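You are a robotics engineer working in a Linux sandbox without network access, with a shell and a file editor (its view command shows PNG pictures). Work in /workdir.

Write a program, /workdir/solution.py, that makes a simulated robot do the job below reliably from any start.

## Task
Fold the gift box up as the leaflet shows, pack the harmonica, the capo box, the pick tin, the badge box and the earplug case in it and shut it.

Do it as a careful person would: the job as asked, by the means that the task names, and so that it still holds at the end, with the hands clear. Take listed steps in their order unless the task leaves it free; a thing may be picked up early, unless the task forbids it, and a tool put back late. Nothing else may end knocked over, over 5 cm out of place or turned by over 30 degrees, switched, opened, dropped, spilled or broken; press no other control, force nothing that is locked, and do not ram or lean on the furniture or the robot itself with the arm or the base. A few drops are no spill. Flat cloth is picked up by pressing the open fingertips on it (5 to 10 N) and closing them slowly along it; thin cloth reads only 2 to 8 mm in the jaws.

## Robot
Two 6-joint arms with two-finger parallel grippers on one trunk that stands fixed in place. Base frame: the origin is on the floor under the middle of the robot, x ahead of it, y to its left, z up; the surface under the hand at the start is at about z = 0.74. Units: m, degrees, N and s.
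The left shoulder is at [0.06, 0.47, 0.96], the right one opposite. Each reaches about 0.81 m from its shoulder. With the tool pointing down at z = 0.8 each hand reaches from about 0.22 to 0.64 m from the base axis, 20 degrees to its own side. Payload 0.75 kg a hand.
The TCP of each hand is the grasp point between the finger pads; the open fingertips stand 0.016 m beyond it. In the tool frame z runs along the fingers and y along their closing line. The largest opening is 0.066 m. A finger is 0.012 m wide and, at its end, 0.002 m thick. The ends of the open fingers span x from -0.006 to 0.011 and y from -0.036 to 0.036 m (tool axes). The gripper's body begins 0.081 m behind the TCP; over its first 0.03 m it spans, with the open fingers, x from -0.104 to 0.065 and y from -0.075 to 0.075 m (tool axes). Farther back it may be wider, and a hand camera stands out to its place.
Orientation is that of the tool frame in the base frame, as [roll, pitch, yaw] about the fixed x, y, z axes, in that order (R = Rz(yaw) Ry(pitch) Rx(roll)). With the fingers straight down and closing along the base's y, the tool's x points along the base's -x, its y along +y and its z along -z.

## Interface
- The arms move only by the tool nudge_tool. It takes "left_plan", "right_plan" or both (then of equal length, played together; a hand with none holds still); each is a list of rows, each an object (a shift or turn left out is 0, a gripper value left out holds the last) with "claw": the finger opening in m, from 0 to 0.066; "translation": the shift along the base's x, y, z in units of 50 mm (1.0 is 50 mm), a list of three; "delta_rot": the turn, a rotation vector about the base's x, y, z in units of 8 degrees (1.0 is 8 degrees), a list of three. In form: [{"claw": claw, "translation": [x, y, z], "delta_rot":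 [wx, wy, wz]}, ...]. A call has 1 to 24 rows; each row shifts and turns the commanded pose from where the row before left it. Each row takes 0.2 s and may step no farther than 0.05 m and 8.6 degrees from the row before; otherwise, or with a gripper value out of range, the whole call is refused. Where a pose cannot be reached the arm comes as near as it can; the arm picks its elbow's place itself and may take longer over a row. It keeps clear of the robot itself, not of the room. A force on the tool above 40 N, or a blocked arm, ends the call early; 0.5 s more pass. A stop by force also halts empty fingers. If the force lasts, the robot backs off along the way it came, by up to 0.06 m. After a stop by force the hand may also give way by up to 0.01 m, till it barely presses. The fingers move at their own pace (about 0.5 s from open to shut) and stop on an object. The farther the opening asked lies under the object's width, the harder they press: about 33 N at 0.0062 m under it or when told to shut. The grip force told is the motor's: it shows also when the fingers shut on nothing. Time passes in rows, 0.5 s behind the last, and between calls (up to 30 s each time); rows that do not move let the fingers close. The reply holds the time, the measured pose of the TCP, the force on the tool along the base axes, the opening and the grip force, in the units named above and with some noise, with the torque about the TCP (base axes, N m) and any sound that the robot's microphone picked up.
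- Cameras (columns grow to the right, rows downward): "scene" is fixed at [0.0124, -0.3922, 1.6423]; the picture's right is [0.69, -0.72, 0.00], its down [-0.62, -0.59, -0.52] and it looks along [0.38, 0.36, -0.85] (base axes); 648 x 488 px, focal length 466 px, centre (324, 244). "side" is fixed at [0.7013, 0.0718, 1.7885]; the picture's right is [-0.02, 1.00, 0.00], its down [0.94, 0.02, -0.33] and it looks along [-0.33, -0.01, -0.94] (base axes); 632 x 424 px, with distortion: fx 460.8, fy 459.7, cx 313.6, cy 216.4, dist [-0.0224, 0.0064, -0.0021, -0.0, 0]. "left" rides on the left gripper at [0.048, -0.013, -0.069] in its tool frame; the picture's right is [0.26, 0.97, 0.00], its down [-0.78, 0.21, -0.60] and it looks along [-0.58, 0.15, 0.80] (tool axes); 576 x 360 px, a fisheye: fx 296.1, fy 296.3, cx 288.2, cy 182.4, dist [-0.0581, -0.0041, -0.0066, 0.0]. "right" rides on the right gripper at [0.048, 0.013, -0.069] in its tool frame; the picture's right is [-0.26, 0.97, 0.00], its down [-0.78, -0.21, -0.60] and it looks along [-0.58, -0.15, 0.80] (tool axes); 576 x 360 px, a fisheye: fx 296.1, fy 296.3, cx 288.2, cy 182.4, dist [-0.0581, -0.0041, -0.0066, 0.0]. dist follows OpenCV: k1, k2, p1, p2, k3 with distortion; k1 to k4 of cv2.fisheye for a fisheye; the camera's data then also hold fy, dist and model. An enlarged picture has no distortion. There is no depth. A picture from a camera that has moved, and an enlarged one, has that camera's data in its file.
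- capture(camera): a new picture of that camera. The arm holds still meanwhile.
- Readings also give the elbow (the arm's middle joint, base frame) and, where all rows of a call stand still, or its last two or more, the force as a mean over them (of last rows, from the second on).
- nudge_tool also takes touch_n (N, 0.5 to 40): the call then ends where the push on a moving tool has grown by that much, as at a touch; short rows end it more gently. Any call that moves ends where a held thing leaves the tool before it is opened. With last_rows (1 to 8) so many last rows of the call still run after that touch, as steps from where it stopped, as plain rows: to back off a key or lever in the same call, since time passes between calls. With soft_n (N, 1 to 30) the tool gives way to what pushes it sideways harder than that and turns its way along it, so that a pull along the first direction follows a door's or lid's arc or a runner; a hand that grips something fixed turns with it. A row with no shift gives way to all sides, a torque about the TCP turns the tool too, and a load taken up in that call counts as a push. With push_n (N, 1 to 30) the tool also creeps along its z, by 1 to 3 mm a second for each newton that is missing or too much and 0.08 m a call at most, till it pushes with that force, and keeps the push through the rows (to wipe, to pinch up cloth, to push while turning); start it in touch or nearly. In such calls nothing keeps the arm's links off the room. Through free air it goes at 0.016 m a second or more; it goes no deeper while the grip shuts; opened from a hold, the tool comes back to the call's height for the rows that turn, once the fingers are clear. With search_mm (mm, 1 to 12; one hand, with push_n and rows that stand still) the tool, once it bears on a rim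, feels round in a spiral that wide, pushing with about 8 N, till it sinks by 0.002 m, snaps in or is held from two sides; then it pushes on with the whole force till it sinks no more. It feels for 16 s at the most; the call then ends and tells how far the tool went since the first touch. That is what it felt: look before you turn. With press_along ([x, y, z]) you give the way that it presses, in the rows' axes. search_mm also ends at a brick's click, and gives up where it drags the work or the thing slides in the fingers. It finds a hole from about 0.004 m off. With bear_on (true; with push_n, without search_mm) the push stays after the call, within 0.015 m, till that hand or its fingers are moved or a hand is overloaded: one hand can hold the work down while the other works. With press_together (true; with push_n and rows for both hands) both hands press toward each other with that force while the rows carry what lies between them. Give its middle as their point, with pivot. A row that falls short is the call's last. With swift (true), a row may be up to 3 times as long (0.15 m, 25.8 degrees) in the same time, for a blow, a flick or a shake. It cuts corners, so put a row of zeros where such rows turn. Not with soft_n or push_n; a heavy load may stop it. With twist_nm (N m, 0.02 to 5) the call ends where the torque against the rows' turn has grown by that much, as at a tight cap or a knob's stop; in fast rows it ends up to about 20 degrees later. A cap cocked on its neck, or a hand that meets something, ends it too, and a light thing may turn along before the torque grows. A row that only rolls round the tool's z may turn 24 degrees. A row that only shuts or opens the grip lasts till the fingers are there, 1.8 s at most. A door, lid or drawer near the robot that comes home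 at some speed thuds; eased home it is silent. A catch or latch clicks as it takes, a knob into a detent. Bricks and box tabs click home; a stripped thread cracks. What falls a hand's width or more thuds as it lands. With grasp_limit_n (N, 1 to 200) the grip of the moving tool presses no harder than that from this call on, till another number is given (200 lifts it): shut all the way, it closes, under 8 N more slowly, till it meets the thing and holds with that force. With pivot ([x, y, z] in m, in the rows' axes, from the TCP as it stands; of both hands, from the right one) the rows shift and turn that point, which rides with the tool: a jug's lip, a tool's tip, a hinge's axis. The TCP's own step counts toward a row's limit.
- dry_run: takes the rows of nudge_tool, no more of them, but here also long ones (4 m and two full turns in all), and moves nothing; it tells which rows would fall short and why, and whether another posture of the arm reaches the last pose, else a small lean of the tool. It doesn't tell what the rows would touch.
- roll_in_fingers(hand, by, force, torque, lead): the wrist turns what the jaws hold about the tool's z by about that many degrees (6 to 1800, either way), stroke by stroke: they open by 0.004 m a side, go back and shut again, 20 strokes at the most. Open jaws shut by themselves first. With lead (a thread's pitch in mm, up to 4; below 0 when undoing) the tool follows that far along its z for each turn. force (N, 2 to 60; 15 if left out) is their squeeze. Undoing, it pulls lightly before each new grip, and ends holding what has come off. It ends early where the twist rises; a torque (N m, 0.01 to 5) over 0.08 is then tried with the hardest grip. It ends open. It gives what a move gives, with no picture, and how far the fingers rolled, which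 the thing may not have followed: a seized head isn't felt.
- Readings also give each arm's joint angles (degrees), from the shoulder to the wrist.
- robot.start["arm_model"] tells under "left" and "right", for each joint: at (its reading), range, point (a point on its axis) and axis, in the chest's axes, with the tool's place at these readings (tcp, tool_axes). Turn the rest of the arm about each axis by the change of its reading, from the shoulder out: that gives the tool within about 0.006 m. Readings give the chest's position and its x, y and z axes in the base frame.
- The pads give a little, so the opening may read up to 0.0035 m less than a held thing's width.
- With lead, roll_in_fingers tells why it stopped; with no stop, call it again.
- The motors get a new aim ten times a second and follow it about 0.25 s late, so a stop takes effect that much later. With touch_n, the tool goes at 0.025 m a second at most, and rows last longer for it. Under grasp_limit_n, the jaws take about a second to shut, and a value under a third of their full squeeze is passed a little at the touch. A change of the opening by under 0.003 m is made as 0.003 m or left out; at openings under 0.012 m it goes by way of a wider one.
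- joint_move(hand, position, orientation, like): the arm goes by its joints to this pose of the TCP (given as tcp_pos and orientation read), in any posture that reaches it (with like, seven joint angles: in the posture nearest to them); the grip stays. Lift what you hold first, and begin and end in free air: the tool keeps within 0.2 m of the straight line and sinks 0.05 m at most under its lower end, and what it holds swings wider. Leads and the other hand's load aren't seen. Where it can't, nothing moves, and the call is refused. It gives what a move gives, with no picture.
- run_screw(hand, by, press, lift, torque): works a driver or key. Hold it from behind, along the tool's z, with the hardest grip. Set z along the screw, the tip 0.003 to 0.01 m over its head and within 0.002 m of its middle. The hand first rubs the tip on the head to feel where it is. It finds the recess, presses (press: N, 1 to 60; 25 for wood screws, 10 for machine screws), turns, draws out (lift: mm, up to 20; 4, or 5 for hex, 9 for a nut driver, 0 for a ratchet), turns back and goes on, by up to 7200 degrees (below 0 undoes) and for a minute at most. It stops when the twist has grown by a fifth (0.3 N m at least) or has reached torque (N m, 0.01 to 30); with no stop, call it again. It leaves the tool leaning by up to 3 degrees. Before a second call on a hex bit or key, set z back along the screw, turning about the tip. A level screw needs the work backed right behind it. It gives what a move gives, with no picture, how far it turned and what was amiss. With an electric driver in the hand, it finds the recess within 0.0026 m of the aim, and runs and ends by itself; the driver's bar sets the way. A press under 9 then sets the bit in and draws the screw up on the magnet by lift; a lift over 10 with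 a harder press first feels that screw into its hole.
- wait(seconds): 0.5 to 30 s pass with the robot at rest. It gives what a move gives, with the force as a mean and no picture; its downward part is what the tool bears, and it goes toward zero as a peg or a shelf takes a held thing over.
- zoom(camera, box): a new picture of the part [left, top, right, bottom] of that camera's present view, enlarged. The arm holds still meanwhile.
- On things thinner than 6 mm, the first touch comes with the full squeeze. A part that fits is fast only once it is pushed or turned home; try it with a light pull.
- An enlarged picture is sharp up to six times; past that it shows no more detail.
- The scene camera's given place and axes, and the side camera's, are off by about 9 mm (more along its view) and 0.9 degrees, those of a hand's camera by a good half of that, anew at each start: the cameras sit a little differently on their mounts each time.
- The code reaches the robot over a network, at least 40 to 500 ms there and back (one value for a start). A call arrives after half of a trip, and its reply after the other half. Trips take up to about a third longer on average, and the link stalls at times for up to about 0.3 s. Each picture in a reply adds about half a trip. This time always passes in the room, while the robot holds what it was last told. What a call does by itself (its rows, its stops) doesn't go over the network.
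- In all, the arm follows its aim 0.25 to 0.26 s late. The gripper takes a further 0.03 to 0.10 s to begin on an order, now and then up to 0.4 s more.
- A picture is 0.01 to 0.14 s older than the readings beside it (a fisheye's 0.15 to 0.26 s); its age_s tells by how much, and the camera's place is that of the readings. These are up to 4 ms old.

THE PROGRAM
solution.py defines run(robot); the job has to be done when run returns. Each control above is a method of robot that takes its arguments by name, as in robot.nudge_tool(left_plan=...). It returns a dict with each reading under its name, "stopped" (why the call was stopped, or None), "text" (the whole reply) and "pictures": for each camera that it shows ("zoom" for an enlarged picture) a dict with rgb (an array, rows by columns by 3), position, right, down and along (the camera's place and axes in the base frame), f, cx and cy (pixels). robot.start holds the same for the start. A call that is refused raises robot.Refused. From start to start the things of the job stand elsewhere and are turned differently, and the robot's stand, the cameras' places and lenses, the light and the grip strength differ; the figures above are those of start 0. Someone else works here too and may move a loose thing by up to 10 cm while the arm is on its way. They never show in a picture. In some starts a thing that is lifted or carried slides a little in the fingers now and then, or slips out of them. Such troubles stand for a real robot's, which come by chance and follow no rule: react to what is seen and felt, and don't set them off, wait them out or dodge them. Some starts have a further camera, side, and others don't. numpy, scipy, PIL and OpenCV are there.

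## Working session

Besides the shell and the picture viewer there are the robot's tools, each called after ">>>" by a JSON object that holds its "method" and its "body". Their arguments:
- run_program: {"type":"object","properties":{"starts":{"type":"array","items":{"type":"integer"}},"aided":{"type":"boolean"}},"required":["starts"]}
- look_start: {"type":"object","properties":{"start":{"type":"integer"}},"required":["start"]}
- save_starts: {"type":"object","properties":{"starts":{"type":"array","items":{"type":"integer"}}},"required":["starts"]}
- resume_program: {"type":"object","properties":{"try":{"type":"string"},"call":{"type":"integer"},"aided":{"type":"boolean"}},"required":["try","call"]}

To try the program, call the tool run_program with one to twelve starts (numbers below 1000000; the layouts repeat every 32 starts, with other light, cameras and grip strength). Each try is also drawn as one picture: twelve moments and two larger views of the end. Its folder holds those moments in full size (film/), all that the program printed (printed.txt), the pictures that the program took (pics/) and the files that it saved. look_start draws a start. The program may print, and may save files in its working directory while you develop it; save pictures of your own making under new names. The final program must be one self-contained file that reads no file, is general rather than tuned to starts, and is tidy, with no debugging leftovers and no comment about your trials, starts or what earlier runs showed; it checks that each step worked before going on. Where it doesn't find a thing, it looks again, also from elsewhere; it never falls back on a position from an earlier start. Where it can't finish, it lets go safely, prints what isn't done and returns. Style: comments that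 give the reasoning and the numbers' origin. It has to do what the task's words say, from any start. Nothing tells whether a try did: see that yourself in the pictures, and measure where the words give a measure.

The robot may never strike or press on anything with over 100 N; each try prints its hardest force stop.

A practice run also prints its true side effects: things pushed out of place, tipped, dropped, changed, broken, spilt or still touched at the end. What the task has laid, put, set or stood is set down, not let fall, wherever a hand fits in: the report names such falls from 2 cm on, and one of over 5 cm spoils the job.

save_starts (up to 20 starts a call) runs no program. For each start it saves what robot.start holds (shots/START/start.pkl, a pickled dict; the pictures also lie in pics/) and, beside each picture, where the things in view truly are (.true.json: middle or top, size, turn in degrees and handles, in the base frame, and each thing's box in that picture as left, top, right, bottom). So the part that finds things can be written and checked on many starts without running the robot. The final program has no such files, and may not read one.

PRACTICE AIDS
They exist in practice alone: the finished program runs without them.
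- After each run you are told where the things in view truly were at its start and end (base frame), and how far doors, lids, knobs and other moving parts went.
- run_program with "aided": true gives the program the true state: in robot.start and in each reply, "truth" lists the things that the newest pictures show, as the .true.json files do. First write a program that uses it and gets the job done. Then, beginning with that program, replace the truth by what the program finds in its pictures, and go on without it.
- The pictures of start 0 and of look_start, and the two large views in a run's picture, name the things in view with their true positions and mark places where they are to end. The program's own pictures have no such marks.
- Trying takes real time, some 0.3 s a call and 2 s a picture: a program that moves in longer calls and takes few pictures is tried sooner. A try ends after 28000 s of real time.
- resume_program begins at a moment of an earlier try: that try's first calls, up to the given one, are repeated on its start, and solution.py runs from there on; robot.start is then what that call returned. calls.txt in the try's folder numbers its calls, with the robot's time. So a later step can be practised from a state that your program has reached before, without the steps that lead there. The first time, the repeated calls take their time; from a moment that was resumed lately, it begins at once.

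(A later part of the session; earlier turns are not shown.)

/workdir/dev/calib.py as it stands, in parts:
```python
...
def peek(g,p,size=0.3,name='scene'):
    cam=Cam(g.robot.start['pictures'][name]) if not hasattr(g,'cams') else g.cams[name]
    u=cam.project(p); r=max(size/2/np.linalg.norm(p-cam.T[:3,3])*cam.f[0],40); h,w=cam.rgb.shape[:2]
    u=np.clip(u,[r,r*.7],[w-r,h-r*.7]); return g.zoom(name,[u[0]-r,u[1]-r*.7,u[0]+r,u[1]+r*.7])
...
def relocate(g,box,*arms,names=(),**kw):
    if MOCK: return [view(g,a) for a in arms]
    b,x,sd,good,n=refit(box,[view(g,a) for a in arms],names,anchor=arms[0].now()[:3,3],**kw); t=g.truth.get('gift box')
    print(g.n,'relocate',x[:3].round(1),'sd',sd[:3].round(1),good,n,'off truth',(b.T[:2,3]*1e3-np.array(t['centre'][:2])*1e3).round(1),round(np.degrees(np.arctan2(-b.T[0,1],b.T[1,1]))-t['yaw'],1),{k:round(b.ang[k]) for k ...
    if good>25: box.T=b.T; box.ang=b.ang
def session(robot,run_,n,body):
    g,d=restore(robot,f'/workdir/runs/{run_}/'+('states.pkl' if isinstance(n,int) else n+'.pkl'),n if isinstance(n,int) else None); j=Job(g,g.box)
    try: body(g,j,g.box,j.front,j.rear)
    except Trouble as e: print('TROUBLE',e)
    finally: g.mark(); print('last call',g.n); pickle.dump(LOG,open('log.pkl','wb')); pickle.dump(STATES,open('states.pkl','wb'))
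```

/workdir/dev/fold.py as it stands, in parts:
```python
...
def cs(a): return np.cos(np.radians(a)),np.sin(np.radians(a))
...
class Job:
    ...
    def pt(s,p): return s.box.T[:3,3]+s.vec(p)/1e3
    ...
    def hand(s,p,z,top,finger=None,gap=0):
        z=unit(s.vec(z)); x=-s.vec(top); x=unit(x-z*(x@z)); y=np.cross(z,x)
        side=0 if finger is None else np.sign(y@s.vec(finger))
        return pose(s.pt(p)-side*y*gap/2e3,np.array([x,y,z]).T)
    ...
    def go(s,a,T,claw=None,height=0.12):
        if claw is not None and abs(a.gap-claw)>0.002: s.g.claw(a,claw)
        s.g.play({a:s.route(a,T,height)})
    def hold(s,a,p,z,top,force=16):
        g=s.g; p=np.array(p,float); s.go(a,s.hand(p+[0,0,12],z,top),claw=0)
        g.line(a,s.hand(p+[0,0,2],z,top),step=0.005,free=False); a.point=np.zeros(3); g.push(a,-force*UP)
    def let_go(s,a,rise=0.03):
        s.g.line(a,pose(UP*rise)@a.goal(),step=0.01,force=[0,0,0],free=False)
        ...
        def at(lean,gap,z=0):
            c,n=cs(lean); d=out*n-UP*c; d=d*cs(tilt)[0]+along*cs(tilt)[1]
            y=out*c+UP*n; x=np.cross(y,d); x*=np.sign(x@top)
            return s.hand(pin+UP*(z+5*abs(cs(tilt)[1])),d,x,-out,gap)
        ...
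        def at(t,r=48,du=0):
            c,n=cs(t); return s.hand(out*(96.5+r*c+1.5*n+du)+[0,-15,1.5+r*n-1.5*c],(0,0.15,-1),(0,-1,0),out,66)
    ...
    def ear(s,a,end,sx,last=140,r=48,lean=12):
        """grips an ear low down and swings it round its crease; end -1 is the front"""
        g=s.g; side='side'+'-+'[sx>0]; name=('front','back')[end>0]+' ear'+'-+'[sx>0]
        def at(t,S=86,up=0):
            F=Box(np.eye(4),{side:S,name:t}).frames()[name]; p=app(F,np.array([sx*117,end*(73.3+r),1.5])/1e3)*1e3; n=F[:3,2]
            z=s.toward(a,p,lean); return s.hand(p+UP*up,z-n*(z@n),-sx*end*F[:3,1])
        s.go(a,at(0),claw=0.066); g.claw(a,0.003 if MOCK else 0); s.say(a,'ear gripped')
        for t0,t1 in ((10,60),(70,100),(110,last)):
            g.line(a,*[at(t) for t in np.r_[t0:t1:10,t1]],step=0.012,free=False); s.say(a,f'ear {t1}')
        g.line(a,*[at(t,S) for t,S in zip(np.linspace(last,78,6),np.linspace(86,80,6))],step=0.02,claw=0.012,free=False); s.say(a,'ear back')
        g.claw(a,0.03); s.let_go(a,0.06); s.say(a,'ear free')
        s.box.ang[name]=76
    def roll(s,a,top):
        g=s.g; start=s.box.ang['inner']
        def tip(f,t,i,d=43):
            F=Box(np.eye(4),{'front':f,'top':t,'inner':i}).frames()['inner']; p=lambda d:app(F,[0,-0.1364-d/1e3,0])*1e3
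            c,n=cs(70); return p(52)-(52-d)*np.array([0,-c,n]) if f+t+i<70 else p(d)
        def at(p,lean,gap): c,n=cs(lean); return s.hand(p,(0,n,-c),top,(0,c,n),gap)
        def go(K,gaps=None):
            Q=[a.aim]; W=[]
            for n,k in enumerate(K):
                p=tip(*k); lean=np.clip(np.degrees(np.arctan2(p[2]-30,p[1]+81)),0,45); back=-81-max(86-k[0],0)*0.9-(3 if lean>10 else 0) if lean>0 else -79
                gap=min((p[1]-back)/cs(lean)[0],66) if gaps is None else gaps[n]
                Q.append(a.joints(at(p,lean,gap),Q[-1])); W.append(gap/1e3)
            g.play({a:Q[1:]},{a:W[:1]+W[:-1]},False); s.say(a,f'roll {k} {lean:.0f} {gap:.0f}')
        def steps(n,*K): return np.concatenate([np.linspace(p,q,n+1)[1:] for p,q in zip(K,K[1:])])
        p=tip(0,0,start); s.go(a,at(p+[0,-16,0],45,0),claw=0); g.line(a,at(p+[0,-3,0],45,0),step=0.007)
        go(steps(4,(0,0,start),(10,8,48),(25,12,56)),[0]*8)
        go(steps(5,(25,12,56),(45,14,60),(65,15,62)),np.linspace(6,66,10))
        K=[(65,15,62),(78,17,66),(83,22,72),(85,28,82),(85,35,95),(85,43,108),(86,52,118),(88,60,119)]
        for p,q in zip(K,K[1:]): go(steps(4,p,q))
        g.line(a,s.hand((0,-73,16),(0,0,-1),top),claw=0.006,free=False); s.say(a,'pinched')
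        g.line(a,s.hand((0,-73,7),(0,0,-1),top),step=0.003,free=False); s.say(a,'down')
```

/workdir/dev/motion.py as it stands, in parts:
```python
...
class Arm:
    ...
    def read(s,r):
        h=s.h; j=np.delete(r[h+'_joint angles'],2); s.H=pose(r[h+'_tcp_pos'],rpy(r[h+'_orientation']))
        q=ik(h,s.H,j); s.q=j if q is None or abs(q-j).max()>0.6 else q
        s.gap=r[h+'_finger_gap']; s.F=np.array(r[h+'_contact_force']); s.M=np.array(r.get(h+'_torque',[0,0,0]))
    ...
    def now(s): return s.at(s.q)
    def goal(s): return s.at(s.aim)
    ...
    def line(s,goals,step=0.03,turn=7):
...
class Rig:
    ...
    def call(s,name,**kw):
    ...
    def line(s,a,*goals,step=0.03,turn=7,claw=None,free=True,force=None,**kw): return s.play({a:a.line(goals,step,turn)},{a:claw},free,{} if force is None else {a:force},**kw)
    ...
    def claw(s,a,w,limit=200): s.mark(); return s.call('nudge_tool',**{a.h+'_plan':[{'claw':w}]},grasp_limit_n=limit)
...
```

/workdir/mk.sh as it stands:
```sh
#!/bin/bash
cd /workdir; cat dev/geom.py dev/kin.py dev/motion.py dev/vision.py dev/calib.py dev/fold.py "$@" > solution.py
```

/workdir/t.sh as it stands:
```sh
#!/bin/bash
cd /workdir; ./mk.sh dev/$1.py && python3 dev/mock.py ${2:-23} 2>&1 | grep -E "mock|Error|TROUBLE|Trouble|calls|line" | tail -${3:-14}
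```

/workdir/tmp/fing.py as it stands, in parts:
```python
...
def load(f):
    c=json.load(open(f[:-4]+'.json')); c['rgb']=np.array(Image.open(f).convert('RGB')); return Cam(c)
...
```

```bash
cd /workdir && cat > tmp/la.py <<'E'
import pickle,sys
L=pickle.load(open(f'/workdir/runs/{sys.argv[1]}/log.pkl','rb'))
for n,name,A,tr in L:
    if n in eval(sys.argv[2]) and tr:
        d={t['name'][9:]:t['now'] for t in tr if 'now' in t}
        print(n,round(A['left'][8] or 0,1),[d.get(k) for k in sys.argv[3:]],end=' | ')
E
python3 tmp/la.py 041_start23 "range(158,204)" "left side" "right side" "left back ear"; echo; python3 tmp/la.py 038_start23 "range(144,181)" "left side" "left front ear" "inner wall"
```

```text
158 306.8 [None, 67.5, 0.0] | 159 312.3 [66.6, 67.5, 0.0] | 160 313.7 [66.6, 67.5, 0.0] | 161 317.1 [137.5, 67.5, -2.5] | 162 318.3 [141.9, 67.4, -9.0] | 163 319.3 [145.3, 67.4, -16.9] | 164 321.7 [80.2, 67.4, -5.5] | 165 322.9 [80.2, 67.4, -5.5] | 166 325.5 [80.2, 67.4, -5.5] | 167 328.9 [80.2, 134.5, -5.5] | 168 330.2 [80.2, 137.0, -5.5] | 169 331.3 [80.2, 139.7, -5.5] | 170 332.3 [80.2, 141.4, -5.5] | 171 333.1 [80.2, 143.0, -5.5] | 172 333.9 [80.2, 144.3, -5.5] | 173 334.7 [80.2, 145.4, -5.5] | 174 337.3 [80.1, 83.6, -5.5] | 175 338.5 [80.1, 83.5, -5.5] | 176 341.7 [80.1, None, -5.5] | 177 343.1 [83.8, None, -5.5] | 178 346.3 [80.0, None, -5.5] | 179 348.6 [78.1, None, -5.5] | 180 351.2 [76.3, 83.5, -5.5] | 181 354.2 [75.3, None, -5.5] | 182 355.0 [75.3, None, -5.5] | 183 356.8 [75.3, None, -5.5] | 184 357.8 [75.3, None, -5.5] | 185 362.4 [None, 83.5, -5.5] | 186 363.6 [None, 86.8, -5.5] | 187 366.7 [None, 88.4, -5.5] | 188 368.9 [None, 83.5, -5.5] | 189 371.3 [None, 83.1, -5.5] | 190 374.1 [None, 80.4, -5.5] | 191 375.1 [None, 80.4, -5.5] | 192 376.9 [None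, 80.4, -5.5] | 193 377.9 [None, 80.4, -5.5] | 194 380.6 [75.3, 80.4, -5.5] | 195 381.6 [75.3, 80.4, -5.5] | 196 382.8 [75.3, 80.4, -5.5] | 197 383.8 [75.3, 80.4, -5.5] | 198 387.3 [75.3, 80.4, -5.5] | 199 388.4 [75.3, 80.4, -5.5] | 200 0 [75.3, 80.4, -5.5] | 201 389.9 [75.3, 80.4, -5.5] | 202 394.1 [75.3, 80.4, -5.5] | 203 395.1 [75.3, 80.4, -5.5] | 
144 277.3 [66.6, 0.0, 18.9] | 145 282.9 [66.6, 0.0, 19.0] | 146 284.4 [66.6, 0.0, 20.9] | 147 288.6 [66.6, 0.0, 63.6] | 148 289.6 [66.6, 0.0, 61.8] | 149 292.2 [66.6, 0.0, 30.3] | 150 293.4 [66.6, 0.0, 30.3] | 151 295.4 [66.6, 0.0, 30.3] | 152 298.6 [66.6, 0.0, 30.3] | 153 299.7 [66.6, 0.0, 30.3] | 154 0 [66.6, 0.0, 30.3] | 155 301.1 [66.6, 0.0, 30.3] | 156 305.0 [66.6, None, 30.3] | 157 306.0 [66.6, None, 30.3] | 158 307.2 [66.6, None, 30.3] | 159 312.8 [66.6, 0.0, 30.3] | 160 314.6 [None, 0.0, 30.3] | 161 315.8 [None, -0.1, 30.3] | 162 318.9 [80.8, 60.5, 30.3] | 163 321.1 [79.1, 99.3, 30.3] | 164 323.6 [77.6, 142.6, None] | 165 326.4 [77.8, 76.7, 30.2] | 166 327.4 [68.1, 73.1, 30.2] | 167 329.2 [68.1, 73.1, 30.2] | 168 330.2 [None, 73.1, 30.2] | 169 334.6 [None, None, 30.2] | 170 335.8 [None, None, 30.2] | 171 338.9 [None, None, 30.2] | 172 341.1 [None, None, 30.2] | 173 343.5 [68.1, None, None] | 174 346.3 [None, None, 30.2] | 175 347.3 [None, None, 30.1] | 176 349.1 [None, None, 30.1] | 177 350.2 [None, None, 30.1] | 178 353.4 [68.1, None, 30.1] | 179 354.5 [68.1, None, 30.1] | 180 0 [68.1, None, 30.1] | 
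```

```bash
cd /workdir && python3 - <<'E'
s=open('dev/fold.py').read()
s=s.replace("g.line(a,*[at(t,S) for t,S in zip(np.linspace(last,78,6),np.linspace(86,80,6))],step=0.02,claw=0.012,free=False)","g.line(a,*[at(t) for t in np.linspace(last,105,4)],step=0.02,free=False); g.line(a,*[at(t,84) for t in (95,85,76)],step=0.02,claw=0.012,free=False)")
s=s.replace("def tip(f,t,i,d=43):","def tip(f,t,i,d=33):")
i=s.index("        go(steps(4,(0,0,start)"); k=s.index("        g.line(a,s.hand((0,-73,16)")
s=s[:i]+'''        go(steps(4,(0,0,start,33),(12,7,46,33),(35,11,55,33)),[0]*8)
        go([(35,11,55,33)]*9,[14,21,28,35,42,50,58,66,66])
        K=[(35,11,55,33),(50,12,57,33),(64,13,60,33),(74,15,65,33),(80,20,72,33),(83,26,82,34),(84,33,93,36),(85,42,106,39),(86,52,118,42),(88,60,119,42)]
        for p,q in zip(K,K[1:]): go(steps(4,p,q))
'''+s[k:]
open('dev/fold.py','w').write(s)
E
cat > dev/e16.py <<'E'
def body(g,j,box,F,B):
    j.roll(F,(1,0,0)); peek(g,j.pt((0,-60,20)),0.4)
def run(robot): session(robot,'041_start23',200,body)
E
./t.sh e16 | grep -v "ld405-back ear+': 11}"
```

```text
   ## mock call 212 {'Lbar-Rbar': 13}
   ## mock call 213 {'Lbar-Rbar': 12}
calls 17 time 25.800000000000008
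```

>>> {"method": "resume_program", "body": {"try": "041_start23", "call": 200, "aided": true}}

```text
start 23: the program ran to its end; ended at 412 s after 11 calls; force stops 1, the hardest at 40 N; side effects: gift box is still touched; gift box inner is still touched; picture: runs/042_start23/film.png
truly, at the start (base frame, m): gift box middle [0.388, -0.06, 0.741], turned -4.0 degrees; harmonica middle [0.428, -0.369, 0.75], turned -20.0 degrees; gift box inside top [0.388, -0.059, 0.743], turned -4.0 degrees; capo box middle [0.598, -0.346, 0.75], turned 98.0 degrees; pick tin middle [0.325, -0.477, 0.749], turned 149.0 degrees; badge box middle [0.291, 0.298, 0.749], turned 172.0 degrees; earplug case middle [0.473, 0.441, 0.75], turned -24.0 degrees; gift box inner wall middle [0.375, -0.222, 0.741], turned to -0.0 degrees (shut 90.0, open 0.0); gift box wall top middle [0.378, -0.193, 0.741], turned to -0.0 degrees (shut 90.0, open 0.0); gift box front wall middle [0.38, -0.163, 0.741], turned to -0.0 degrees (shut 90.0, open 0.0); gift box right front ear middle [0.503, -0.172, 0.741], turned to -0.0 degrees (shut 90.0, open 0.0); gift box left front ear middle [0.257, -0.153, 0.741], turned to -0.0 degrees (shut 90.0, open 0.0); gift box left back ear middle [0.273, 0.051, 0.741], turned to 0.0 degrees (shut 90.0, open 0.0); gift box left lid wing middle [0.291, 0.152, 0.741], turned to 0.0 degrees (shut 90.0, open 0.0); gift box left side middle [0.265, -0.051, 0.741], turned to 0.0 degrees (shut 90.0, open 0.0); gift box back wall middle [0.395, 0.043, 0.741], turned to -0.0 degrees (shut 90.0, open 0.0)
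truly, at the end (base frame, m): gift box middle [0.392, -0.06, 0.741], turned -3.0 degrees; harmonica middle [0.424, -0.358, 0.75], turned -20.0 degrees; gift box inside top [0.392, -0.058, 0.743], turned -3.0 degrees; capo box middle [0.598, -0.346, 0.75], turned 98.0 degrees; pick tin middle [0.325, -0.477, 0.749], turned 149.0 degrees; badge box middle [0.291, 0.298, 0.749], turned 172.0 degrees; earplug case middle [0.473, 0.441, 0.75], turned -24.0 degrees; gift box wall top middle [0.387, -0.132, 0.798], turned to 14.3 degrees (shut 90.0, open 0.0); gift box inner wall middle [0.389, -0.105, 0.805], turned to 61.7 degrees (shut 90.0, open 0.0); gift box front wall middle [0.387, -0.135, 0.768], turned to 94.0 degrees (shut 90.0, open 0.0); gift box back wall middle [0.398, 0.043, 0.742], turned to 0.0 degrees (shut 90.0, open 0.0); gift box right front ear middle [0.463, -0.13, 0.774], turned to 106.2 degrees (shut 90.0, open 0.0); gift box left front ear middle [0.312, -0.12, 0.774], turned to 106.3 degrees (shut 90.0, open 0.0); gift box right side middle [0.494, -0.066, 0.767], turned to 75.8 degrees (shut 90.0, open 0.0); gift box right back ear middle [0.503, 0.036, 0.766], turned to -5.9 degrees (shut 90.0, open 0.0); gift box left side middle [0.289, -0.054, 0.767], turned to 75.9 degrees (shut 90.0, open 0.0)
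truly, parts that move: gift box inner wall turns from 90 (shut) to 0 (open) degrees: -0 at the start, -0 to 61.7 on the way, 61.7 at the end; gift box wall top turns from 90 (shut) to 0 (open) degrees: -0 at the start, -0 to 14.4 on the way, 14.3 at the end; gift box front wall turns from 90 (shut) to 0 (open) degrees: -0 at the start, -0 to 94 on the way, 94 at the end; gift box right front ear turns from 90 (shut) to 0 (open) degrees: -0 at the start, -19.2 to 143.8 on the way, 106.2 at the end; gift box left front ear turns from 90 (shut) to 0 (open) degrees: -0 at the start, -16.7 to 142.3 on the way, 106.3 at the end; gift box left back ear turns from 90 (shut) to 0 (open) degrees: 0 at the start, -16.9 to 0 on the way, -5.5 at the end; gift box left lid wing turns from 90 (shut) to 0 (open) degrees: 0 at the start, 0 to 0.1 on the way, 0.1 at the end; gift box left side turns from 90 (shut) to 0 (open) degrees: 0 at the start, 0 to 145.3 on the way, 75.9 at the end
204 roll [35. 11. 55. 33.] 45 0 [ 2 -3 -1] gap 0.0 [0.391, -0.061, 0.741] -4.0 inner wall:58 wall top:10 front wall:33 +front ear:73 -front ear:74 -side:75 +back ear:-6 +side:80
205 roll (35, 11, 55, 33) 45 66 [ 0 -2  0] gap 65.6 [0.391, -0.061, 0.741] -4.0 inner wall:52 wall top:9 front wall:38 +front ear:73 -front ear:74 -side:75 +back ear:-6 +side:78
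206 roll [50. 12. 57. 33.] 45 24 [-1 -2 -2] gap 21.8 [0.391, -0.061, 0.741] -4.0 inner wall:46 wall top:7 front wall:58 +front ear:79 -front ear:78 -side:73 +back ear:-6 +side:75
207 roll [64. 13. 60. 33.] 45 36 [0 0 1] gap 33.6 [0.391, -0.061, 0.741] -4.0 inner wall:48 wall top:7 front wall:73 +front ear:84 -front ear:84 -side:73 +back ear:-6 +side:75
208 roll [74. 15. 65. 33.] 45 46 [1 2 3] gap 44.4 [0.391, -0.061, 0.741] -4.0 inner wall:53 wall top:8 front wall:84 +front ear:88 -front ear:88 -side:73 +back ear:-6 +side:75
209 roll [80. 20. 72. 33.] 45 53 [1 4 5] gap 52.8 [0.391, -0.061, 0.741] -4.0 inner wall:58 wall top:10 front wall:93 +front ear:99 -front ear:100 -side:74 +back ear:-6 +side:75
210 roll [83. 26. 82. 34.] 37 50 [ 2  1 12] gap 51.8 [0.391, -0.06, 0.741] -4.0 inner wall:59 wall top:14 front wall:94 +front ear:105 -front ear:104 -side:75 +back ear:-6 +side:75
211 !! ['stopped in row 4 (right hand): the force on the tool passed its limit at 40 N (the readings are from after the']
TROUBLE stopped in row 4 (right hand): the force on the tool passed its limit at 40 N (the readings are from after the stop); the commanded pose is now the measured one
last call 211
```

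```bash
cd /workdir && cat > dev/e16.py <<'E'
def body(g,j,box,F,B):
    j.hold(B,(0,100,0),(0,-0.6,-1),(1,0,0),20)
    a=F
    for sx,plan in ((-1,((157,0),(157,30),(157,0))),(1,((174,0),(174,30),(185,0)))):
        out=np.array([sx,0,0.]); nm=('left','right')[sx>0]+' side'
        def at(t,r=48,du=0):
            c,n=cs(t); return j.hand(out*(96.5+r*c+1.5*n+du)+[0,-15,1.5+r*n-1.5*c],(0,0.15,-1),(0,-1,0),out,66)
        def say(tag): print(tag,g.truth['gift box '+nm]['now'],a.F.round(),((a.now()-a.goal())[:3,3]*1e3).round())
        j.go(a,at(90,du=32),claw=0.066)
        for most,secs in plan:
            g.line(a,*[at(t) for t in np.r_[90:141:10]],step=0.008,free=False); g.line(a,*[at(t) for t in np.r_[150:most:7,most]],step=0.003,free=False); say('pressed')
            if secs: g.call('wait',seconds=secs); say('held')
            g.line(a,*[at(t) for t in (150,130,110,90)],at(90,du=16),step=0.008,free=False); say('free')
        g.call('wait',seconds=20); say('later'); j.let_go(a,0.03)
def run(robot): session(robot,'038_start23',154,body)
E
./t.sh e16
```

```text
calls 31 time 167.1
```

>>> {"method": "resume_program", "body": {"try": "038_start23", "call": 154, "aided": true}}

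```text
start 23: the program ran to its end; ended at 473 s after 31 calls; force stops 0; side effects: gift box back is still touched; picture: runs/043_start23/film.png
truly, at the start (base frame, m): gift box middle [0.388, -0.06, 0.741], turned -4.0 degrees; harmonica middle [0.428, -0.369, 0.75], turned -20.0 degrees; gift box inside top [0.388, -0.059, 0.743], turned -4.0 degrees; capo box middle [0.598, -0.346, 0.75], turned 98.0 degrees; pick tin middle [0.325, -0.477, 0.749], turned 149.0 degrees; badge box middle [0.291, 0.298, 0.749], turned 172.0 degrees; earplug case middle [0.473, 0.441, 0.75], turned -24.0 degrees; gift box inner wall middle [0.375, -0.222, 0.741], turned to -0.0 degrees (shut 90.0, open 0.0); gift box wall top middle [0.378, -0.193, 0.741], turned to -0.0 degrees (shut 90.0, open 0.0); gift box front wall middle [0.38, -0.163, 0.741], turned to -0.0 degrees (shut 90.0, open 0.0); gift box right front ear middle [0.503, -0.172, 0.741], turned to -0.0 degrees (shut 90.0, open 0.0); gift box left front ear middle [0.257, -0.153, 0.741], turned to -0.0 degrees (shut 90.0, open 0.0); gift box left back ear middle [0.273, 0.051, 0.741], turned to 0.0 degrees (shut 90.0, open 0.0); gift box left lid wing middle [0.291, 0.152, 0.741], turned to 0.0 degrees (shut 90.0, open 0.0); gift box left side middle [0.265, -0.051, 0.741], turned to 0.0 degrees (shut 90.0, open 0.0); gift box back wall middle [0.395, 0.043, 0.741], turned to -0.0 degrees (shut 90.0, open 0.0)
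truly, at the end (base frame, m): gift box middle [0.395, -0.062, 0.741], turned -5.0 degrees; harmonica middle [0.428, -0.369, 0.75], turned -20.0 degrees; gift box inside top [0.395, -0.06, 0.743], turned -5.0 degrees; capo box middle [0.598, -0.346, 0.75], turned 98.0 degrees; pick tin middle [0.325, -0.477, 0.749], turned 149.0 degrees; badge box middle [0.291, 0.298, 0.749], turned 172.0 degrees; earplug case middle [0.473, 0.441, 0.75], turned -24.0 degrees; gift box back wall middle [0.404, 0.041, 0.741], turned to -0.0 degrees (shut 90.0, open 0.0); gift box right side middle [0.488, -0.07, 0.768], turned to 96.5 degrees (shut 90.0, open 0.0); gift box lid middle [0.413, 0.139, 0.741], turned to 0.0 degrees (shut 90.0, open 0.0); gift box right front ear middle [0.499, -0.166, 0.77], turned to -42.5 degrees (shut 90.0, open 0.0); gift box right back ear middle [0.516, 0.023, 0.77], turned to -42.7 degrees (shut 90.0, open 0.0); gift box left back ear middle [0.297, 0.048, 0.768], turned to -22.2 degrees (shut 90.0, open 0.0); gift box front wall middle [0.386, -0.164, 0.742], turned to 0.0 degrees (shut 90.0, open 0.0); gift box right lid wing middle [0.525, 0.132, 0.742], turned to 0.1 degrees (shut 90.0, open 0.0); gift box left side middle [0.299, -0.053, 0.768], turned to 90.5 degrees (shut 90.0, open 0.0)
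truly, parts that move: gift box inner wall turns from 90 (shut) to 0 (open) degrees: -0 at the start, -0 to 30.3 on the way, 30.3 at the end; gift box wall top turns from 90 (shut) to 0 (open) degrees: -0 at the start, -0 to -0 on the way, 0 at the end; gift box front wall turns from 90 (shut) to 0 (open) degrees: -0 at the start, -0 to 0.1 on the way, 0 at the end; gift box right front ear turns from 90 (shut) to 0 (open) degrees: -0 at the start, -74.8 to -0 on the way, -42.5 at the end; gift box left front ear turns from 90 (shut) to 0 (open) degrees: -0 at the start, -42.8 to -0 on the way, -22 at the end; gift box left back ear turns from 90 (shut) to 0 (open) degrees: 0 at the start, -43.2 to 0 on the way, -22.2 at the end; gift box left lid wing turns from 90 (shut) to 0 (open) degrees: 0 at the start, 0 to 0.1 on the way, 0.1 at the end; gift box left side turns from 90 (shut) to 0 (open) degrees: 0 at the start, 0 to 151.8 on the way, 90.5 at the end
pressed 143.6 [-22. -20.  20.] [-6.  4.  9.]
free 78.8 [11. 14. -5.] [-1.  1.  1.]
pressed 143.5 [-18. -17.  19.] [-7.  4.  8.]
held 151.8 [-8. -6. 10.] [-1.  3.  3.]
free 90.6 [11. 13. -6.] [ 0.  1. -0.]
pressed 148.1 [-19. -17.  14.] [-3.  2.  5.]
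free 90.6 [10. 13. -5.] [-1.  3.  0.]
later 90.5 [ 4.  6. -4.] [-2.  3.  3.]
pressed 143.1 [10.  1. 19.] [18. -1. 20.]
free 80.5 [-18. -13.   1.] [-0.  0.  1.]
pressed 144.1 [ 8. -0. 19.] [17. -0. 19.]
held 161.3 [ 4. -2. 11.] [11.  0.  9.]
free 96.5 [-18. -14.   2.] [-1.  1.  1.]
pressed 160.5 [ 5. -0. 21.] [12.  3. 18.]
free 96.5 [-19. -14.   1.] [-0.  2. -0.]
later 96.5 [-5. -4.  1.] [ 2.  1. -1.]
last call 185
```

```bash
cd /workdir && python3 - <<'E'
s=open('dev/fold.py').read()
s=s.replace("def at(t,S=86,up=0):","def at(t,S=88,up=0):")
s=s.replace("s.go(a,at(0),claw=0.066); g.claw(a,0.003 if MOCK else 0); s.say(a,'ear gripped')\n        for t0,t1 in ((10,60),(70,100),(110,last)):\n            g.line(a,*[at(t) for t in np.r_[t0:t1:10,t1]],step=0.012,free=False); s.say(a,f'ear {t1}')",
"t=s.box.ang[name]; s.go(a,at(t),claw=0.066); g.claw(a,0.003 if MOCK else 0); s.say(a,'ear gripped')\n        g.line(a,*[at(t) for t in np.arange(last,t,-7)[::-1]],turn=8,free=False); g.call('wait',seconds=8); s.say(a,'ear over')")
s=s.replace("[at(t,84) for t in (95,85,76)]","[at(t) for t in (95,85,78)]")
s=s.replace("back=-81-max(86-k[0],0)*0.9-(3 if lean>10 else 0) if lean>0 else -79","back=-81-max(80-k[0],0)*2-(3 if lean>10 else 0) if lean>0 else -79")
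open('dev/fold.py','w').write(s)
E
cat > dev/e16.py <<'E'
def body(g,j,box,F,B):
    box.ang.update({'side-':90,'side+':94,'front ear-':-25,'front ear+':-35,'back ear-':-25,'back ear+':-35})
    j.go(F,j.hand((0,-130,130),(0,0.0,-1),(0,1,0)),claw=0.066); relocate(g,box,F,names=['side-','side+','inner','front ear-','front ear+'])
    j.ear(F,-1,-1,145); j.ear(F,-1,1,145)
    j.let_go(B,0.02); j.hold(B,(0,50,0),(0,-0.6,-1),(1,0,0),20)
    j.go(F,j.hand((0,-170,110),(0,0.2,-1),(0,1,0)),claw=0.066); relocate(g,box,F,names=['inner'])
    j.roll(F,(1,0,0)); peek(g,j.pt((0,-60,20)),0.4)
def run(robot): session(robot,'043_start23',185,body)
E
./t.sh e16 | grep -v "ld405-back ear+': [0-9]*}"
```

```text
TROUBLE right hand cannot reach [ 0.27 -0.17  0.86]
calls 4 time 6.9
```

```bash
cd /workdir && python3 - <<'E'
import pickle
s=pickle.load(open('shots/23/start.pkl','rb'))
for h in ('left','right'): print([j['range'] for j in s['arm_model'][h]['joints']] if 'joints' in s['arm_model'][h] else s['arm_model'][h])
E
sed -i 's/t=s.box.ang\[name\]; s.go(a,at(t),claw=0.066)/t=max(s.box.ang[name],-15); s.go(a,at(t),claw=0.066)/' dev/fold.py; ./t.sh e16 | grep -v "ld405-back ear+': [0-9]*}"
```

```text
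{'at': [61.31, 23.56, 0.01, 55.41, 0.03, 101.96, 61.27], 'range': [[-175.0, 175.0], [-104.0, 70.0], [0.0, 0.0], [2.0, 178.0], [-175.0, 175.0], [-105.0, 126.0], [-175.0, 175.0]], 'point': [[0.06, 0.47, -0.048], [0.06, 0.47, 0.0], [0.06, 0.47, 0.0], [0.1438, 0.3169, 0.2512], [0.238, 0.1447, 0.2894], [0.2851, 0.0586, 0.3086], [0.2843, 0.0601, 0.2038]], 'axis': [[0.0, 0.0, -1.0], [0.8772, 0.4801, 0.0], [0.0, 0.0, 0.0], [0.8772, 0.4801, 0.0], [-0.4712, 0.861, -0.1913], [0.8773, 0.48, -0.0006], [0.0083, -0.0139, 0.9999]], 'slides': [False, False, False, False, False, False, False], 'tcp': [0.2836, 0.0614, 0.1089], 'tool_axes': [[-1.0, 0.0, 0.0075], [0.0002, 0.9999, 0.0139], [-0.0075, 0.0139, -0.9999]]}
{'at': [32.48, 2.72, 0.0, 94.38, 0.09, 83.56, 32.4], 'range': [[-175.0, 175.0], [-104.0, 70.0], [0.0, 0.0], [2.0, 178.0], [-175.0, 175.0], [-105.0, 126.0], [-175.0, 175.0]], 'point': [[0.06, -0.47, -0.0481], [0.06, -0.47, 0.0], [0.06, -0.47, 0.0], [0.1222, -0.4304, 0.2968], [0.2896, -0.3238, 0.2721], [0.3733, -0.2705, 0.2597], [0.3722, -0.271, 0.155]], 'axis': [[0.0, 0.0, 1.0], [-0.5371, 0.8435, 0.0], [0.0, 0.0, 0.0], [-0.5371, 0.8435, 0.0], [0.8371, 0.5329, -0.1236], [-0.5369, 0.8436, 0.0016], [-0.0106, -0.0049, -0.9999]], 'slides': [False, False, False, False, False, False, False], 'tcp': [0.3713, -0.2715, 0.06], 'tool_axes': [[-1.0, -0.0005, 0.0098], [-0.0005, 1.0, -0.0048], [-0.0098, -0.0049, -0.9999]]}
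calls 47 time 94.79999999999998
```

>>> {"method": "resume_program", "body": {"try": "043_start23", "call": 185, "aided": true}}

```text
start 23: the program ran to its end; ended at 580 s after 47 calls; force stops 0; side effects: gift box is still touched; gift box front is still touched; gift box inner is still touched; picture: runs/044_start23/film.png
truly, at the start (base frame, m): gift box middle [0.388, -0.06, 0.741], turned -4.0 degrees; harmonica middle [0.428, -0.369, 0.75], turned -20.0 degrees; gift box inside top [0.388, -0.059, 0.743], turned -4.0 degrees; capo box middle [0.598, -0.346, 0.75], turned 98.0 degrees; pick tin middle [0.325, -0.477, 0.749], turned 149.0 degrees; badge box middle [0.291, 0.298, 0.749], turned 172.0 degrees; earplug case middle [0.473, 0.441, 0.75], turned -24.0 degrees; gift box inner wall middle [0.375, -0.222, 0.741], turned to -0.0 degrees (shut 90.0, open 0.0); gift box wall top middle [0.378, -0.193, 0.741], turned to -0.0 degrees (shut 90.0, open 0.0); gift box front wall middle [0.38, -0.163, 0.741], turned to -0.0 degrees (shut 90.0, open 0.0); gift box right front ear middle [0.503, -0.172, 0.741], turned to -0.0 degrees (shut 90.0, open 0.0); gift box left front ear middle [0.257, -0.153, 0.741], turned to -0.0 degrees (shut 90.0, open 0.0); gift box left back ear middle [0.273, 0.051, 0.741], turned to 0.0 degrees (shut 90.0, open 0.0); gift box left lid wing middle [0.291, 0.152, 0.741], turned to 0.0 degrees (shut 90.0, open 0.0); gift box left side middle [0.265, -0.051, 0.741], turned to 0.0 degrees (shut 90.0, open 0.0); gift box back wall middle [0.395, 0.043, 0.741], turned to -0.0 degrees (shut 90.0, open 0.0)
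truly, at the end (base frame, m): gift box middle [0.393, -0.06, 0.741], turned -3.0 degrees; harmonica middle [0.424, -0.359, 0.75], turned -20.0 degrees; gift box inside top [0.393, -0.058, 0.743], turned -3.0 degrees; capo box middle [0.598, -0.346, 0.75], turned 98.0 degrees; pick tin middle [0.325, -0.477, 0.749], turned 149.0 degrees; badge box middle [0.291, 0.298, 0.749], turned 172.0 degrees; earplug case middle [0.473, 0.441, 0.75], turned -24.0 degrees; gift box inner wall middle [0.389, -0.13, 0.772], turned to 120.3 degrees (shut 90.0, open 0.0); gift box front wall middle [0.389, -0.136, 0.768], turned to 90.5 degrees (shut 90.0, open 0.0); gift box wall top middle [0.389, -0.133, 0.796], turned to 59.1 degrees (shut 90.0, open 0.0); gift box back wall middle [0.399, 0.043, 0.742], turned to 0.0 degrees (shut 90.0, open 0.0); gift box right front ear middle [0.456, -0.137, 0.768], turned to 90.0 degrees (shut 90.0, open 0.0); gift box left front ear middle [0.321, -0.129, 0.769], turned to 90.0 degrees (shut 90.0, open 0.0); gift box right side middle [0.49, -0.065, 0.768], turned to 89.1 degrees (shut 90.0, open 0.0); gift box right back ear middle [0.515, 0.028, 0.768], turned to -42.6 degrees (shut 90.0, open 0.0); gift box left side middle [0.296, -0.054, 0.768], turned to 87.7 degrees (shut 90.0, open 0.0)
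truly, parts that move: gift box inner wall turns from 90 (shut) to 0 (open) degrees: -0 at the start, -0 to 126.6 on the way, 120.3 at the end; gift box wall top turns from 90 (shut) to 0 (open) degrees: -0 at the start, -0 to 59.1 on the way, 59.1 at the end; gift box front wall turns from 90 (shut) to 0 (open) degrees: -0 at the start, -0.1 to 90.5 on the way, 90.5 at the end; gift box right front ear turns from 90 (shut) to 0 (open) degrees: -0 at the start, -74.8 to 145.4 on the way, 90 at the end; gift box left front ear turns from 90 (shut) to 0 (open) degrees: -0 at the start, -42.8 to 142.6 on the way, 90 at the end; gift box left back ear turns from 90 (shut) to 0 (open) degrees: 0 at the start, -43.2 to 0 on the way, -22.2 at the end; gift box left lid wing turns from 90 (shut) to 0 (open) degrees: 0 at the start, 0 to 0.1 on the way, 0.1 at the end; gift box left side turns from 90 (shut) to 0 (open) degrees: 0 at the start, 0 to 151.8 on the way, 87.7 at the end
 ear free [ 1 -1 -2] gap 30.0 [0.395, -0.064, 0.741] -4.0 inner wall:30 +front ear:84 -back ear:-22 +back ear:-43 +side:92
215 relocate [-2.6  2.   1.4] sd [1.3 0.8 0.2] 161 181 off truth [ 2.9 -3.7] 0.3 {'inner': 31}
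219 roll [35. 11. 55. 33.] 45 0 [ 1 -2 -1] gap 0.0 [0.393, -0.06, 0.741] -3.0 inner wall:59 wall top:11 front wall:32 +front ear:85 -front ear:83 -side:86 +back ear:-43 +side:90
220 roll (35, 11, 55, 33) 45 66 [0 1 0] gap 65.6 [0.393, -0.06, 0.741] -3.0 inner wall:53 wall top:9 front wall:39 +front ear:86 -front ear:83 -side:86 +back ear:-43 +side:89
221 roll [50. 12. 57. 33.] 45 63 [ 1 -1 -1] gap 65.8 [0.393, -0.06, 0.741] -3.0 inner wall:52 wall top:9 front wall:55 +front ear:87 -front ear:84 -side:85 +back ear:-43 +side:89
222 roll [64. 13. 60. 33.] 45 53 [2 0 0] gap 55.6 [0.393, -0.06, 0.741] -3.0 inner wall:50 wall top:8 front wall:73 +front ear:88 -front ear:87 -side:85 +back ear:-43 +side:89
223 roll [74. 15. 65. 33.] 45 48 [2 1 1] gap 50.0 [0.393, -0.06, 0.741] -3.0 inner wall:53 wall top:9 front wall:84 +front ear:89 -front ear:89 -side:85 +back ear:-43 +side:89
224 roll [80. 20. 72. 33.] 45 45 [2 1 2] gap 47.4 [0.393, -0.06, 0.741] -3.0 inner wall:61 wall top:12 front wall:90 +front ear:90 -front ear:91 -side:85 +back ear:-43 +side:89
225 roll [83. 26. 82. 34.] 37 46 [4 2 6] gap 47.2 [0.393, -0.06, 0.741] -3.0 inner wall:78 wall top:14 front wall:90 +front ear:90 -front ear:91 -side:85 +back ear:-43 +side:89
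226 roll [84. 33. 93. 36.] 22 40 [3 3 4] gap 41.2 [0.393, -0.06, 0.741] -3.0 inner wall:103 wall top:13 front wall:90 +front ear:90 -front ear:90 -side:85 +back ear:-43 +side:89
227 roll [ 85.  42. 106.  39.] 0 27 [3 3 5] gap 29.0 [0.393, -0.06, 0.741] -3.0 inner wall:127 wall top:12 front wall:90 +front ear:90 -front ear:90 -side:85 +back ear:-43 +side:89
228 roll [ 86.  52. 118.  42.] 0 16 [3 4 8] gap 20.6 [0.393, -0.06, 0.741] -3.0 inner wall:126 wall top:31 front wall:90 +front ear:90 -front ear:90 -side:86 +back ear:-43 +side:89
229 roll [ 88.  60. 119.  42.] 0 10 [4 3 6] gap 12.8 [0.393, -0.06, 0.741] -3.0 inner wall:123 wall top:49 front wall:90 +front ear:90 -front ear:90 -side:87 +back ear:-43 +side:89
230 pinched [3 1 5] gap 9.2 [0.393, -0.06, 0.741] -3.0 inner wall:122 wall top:56 front wall:90 +front ear:90 -front ear:90 -side:88 +back ear:-43 +side:89
231 down [5 0 8] gap 9.0 [0.393, -0.06, 0.741] -3.0 inner wall:120 wall top:59 front wall:90 +front ear:90 -front ear:90 -side:88 +back ear:-43 +side:89
last call 232
```

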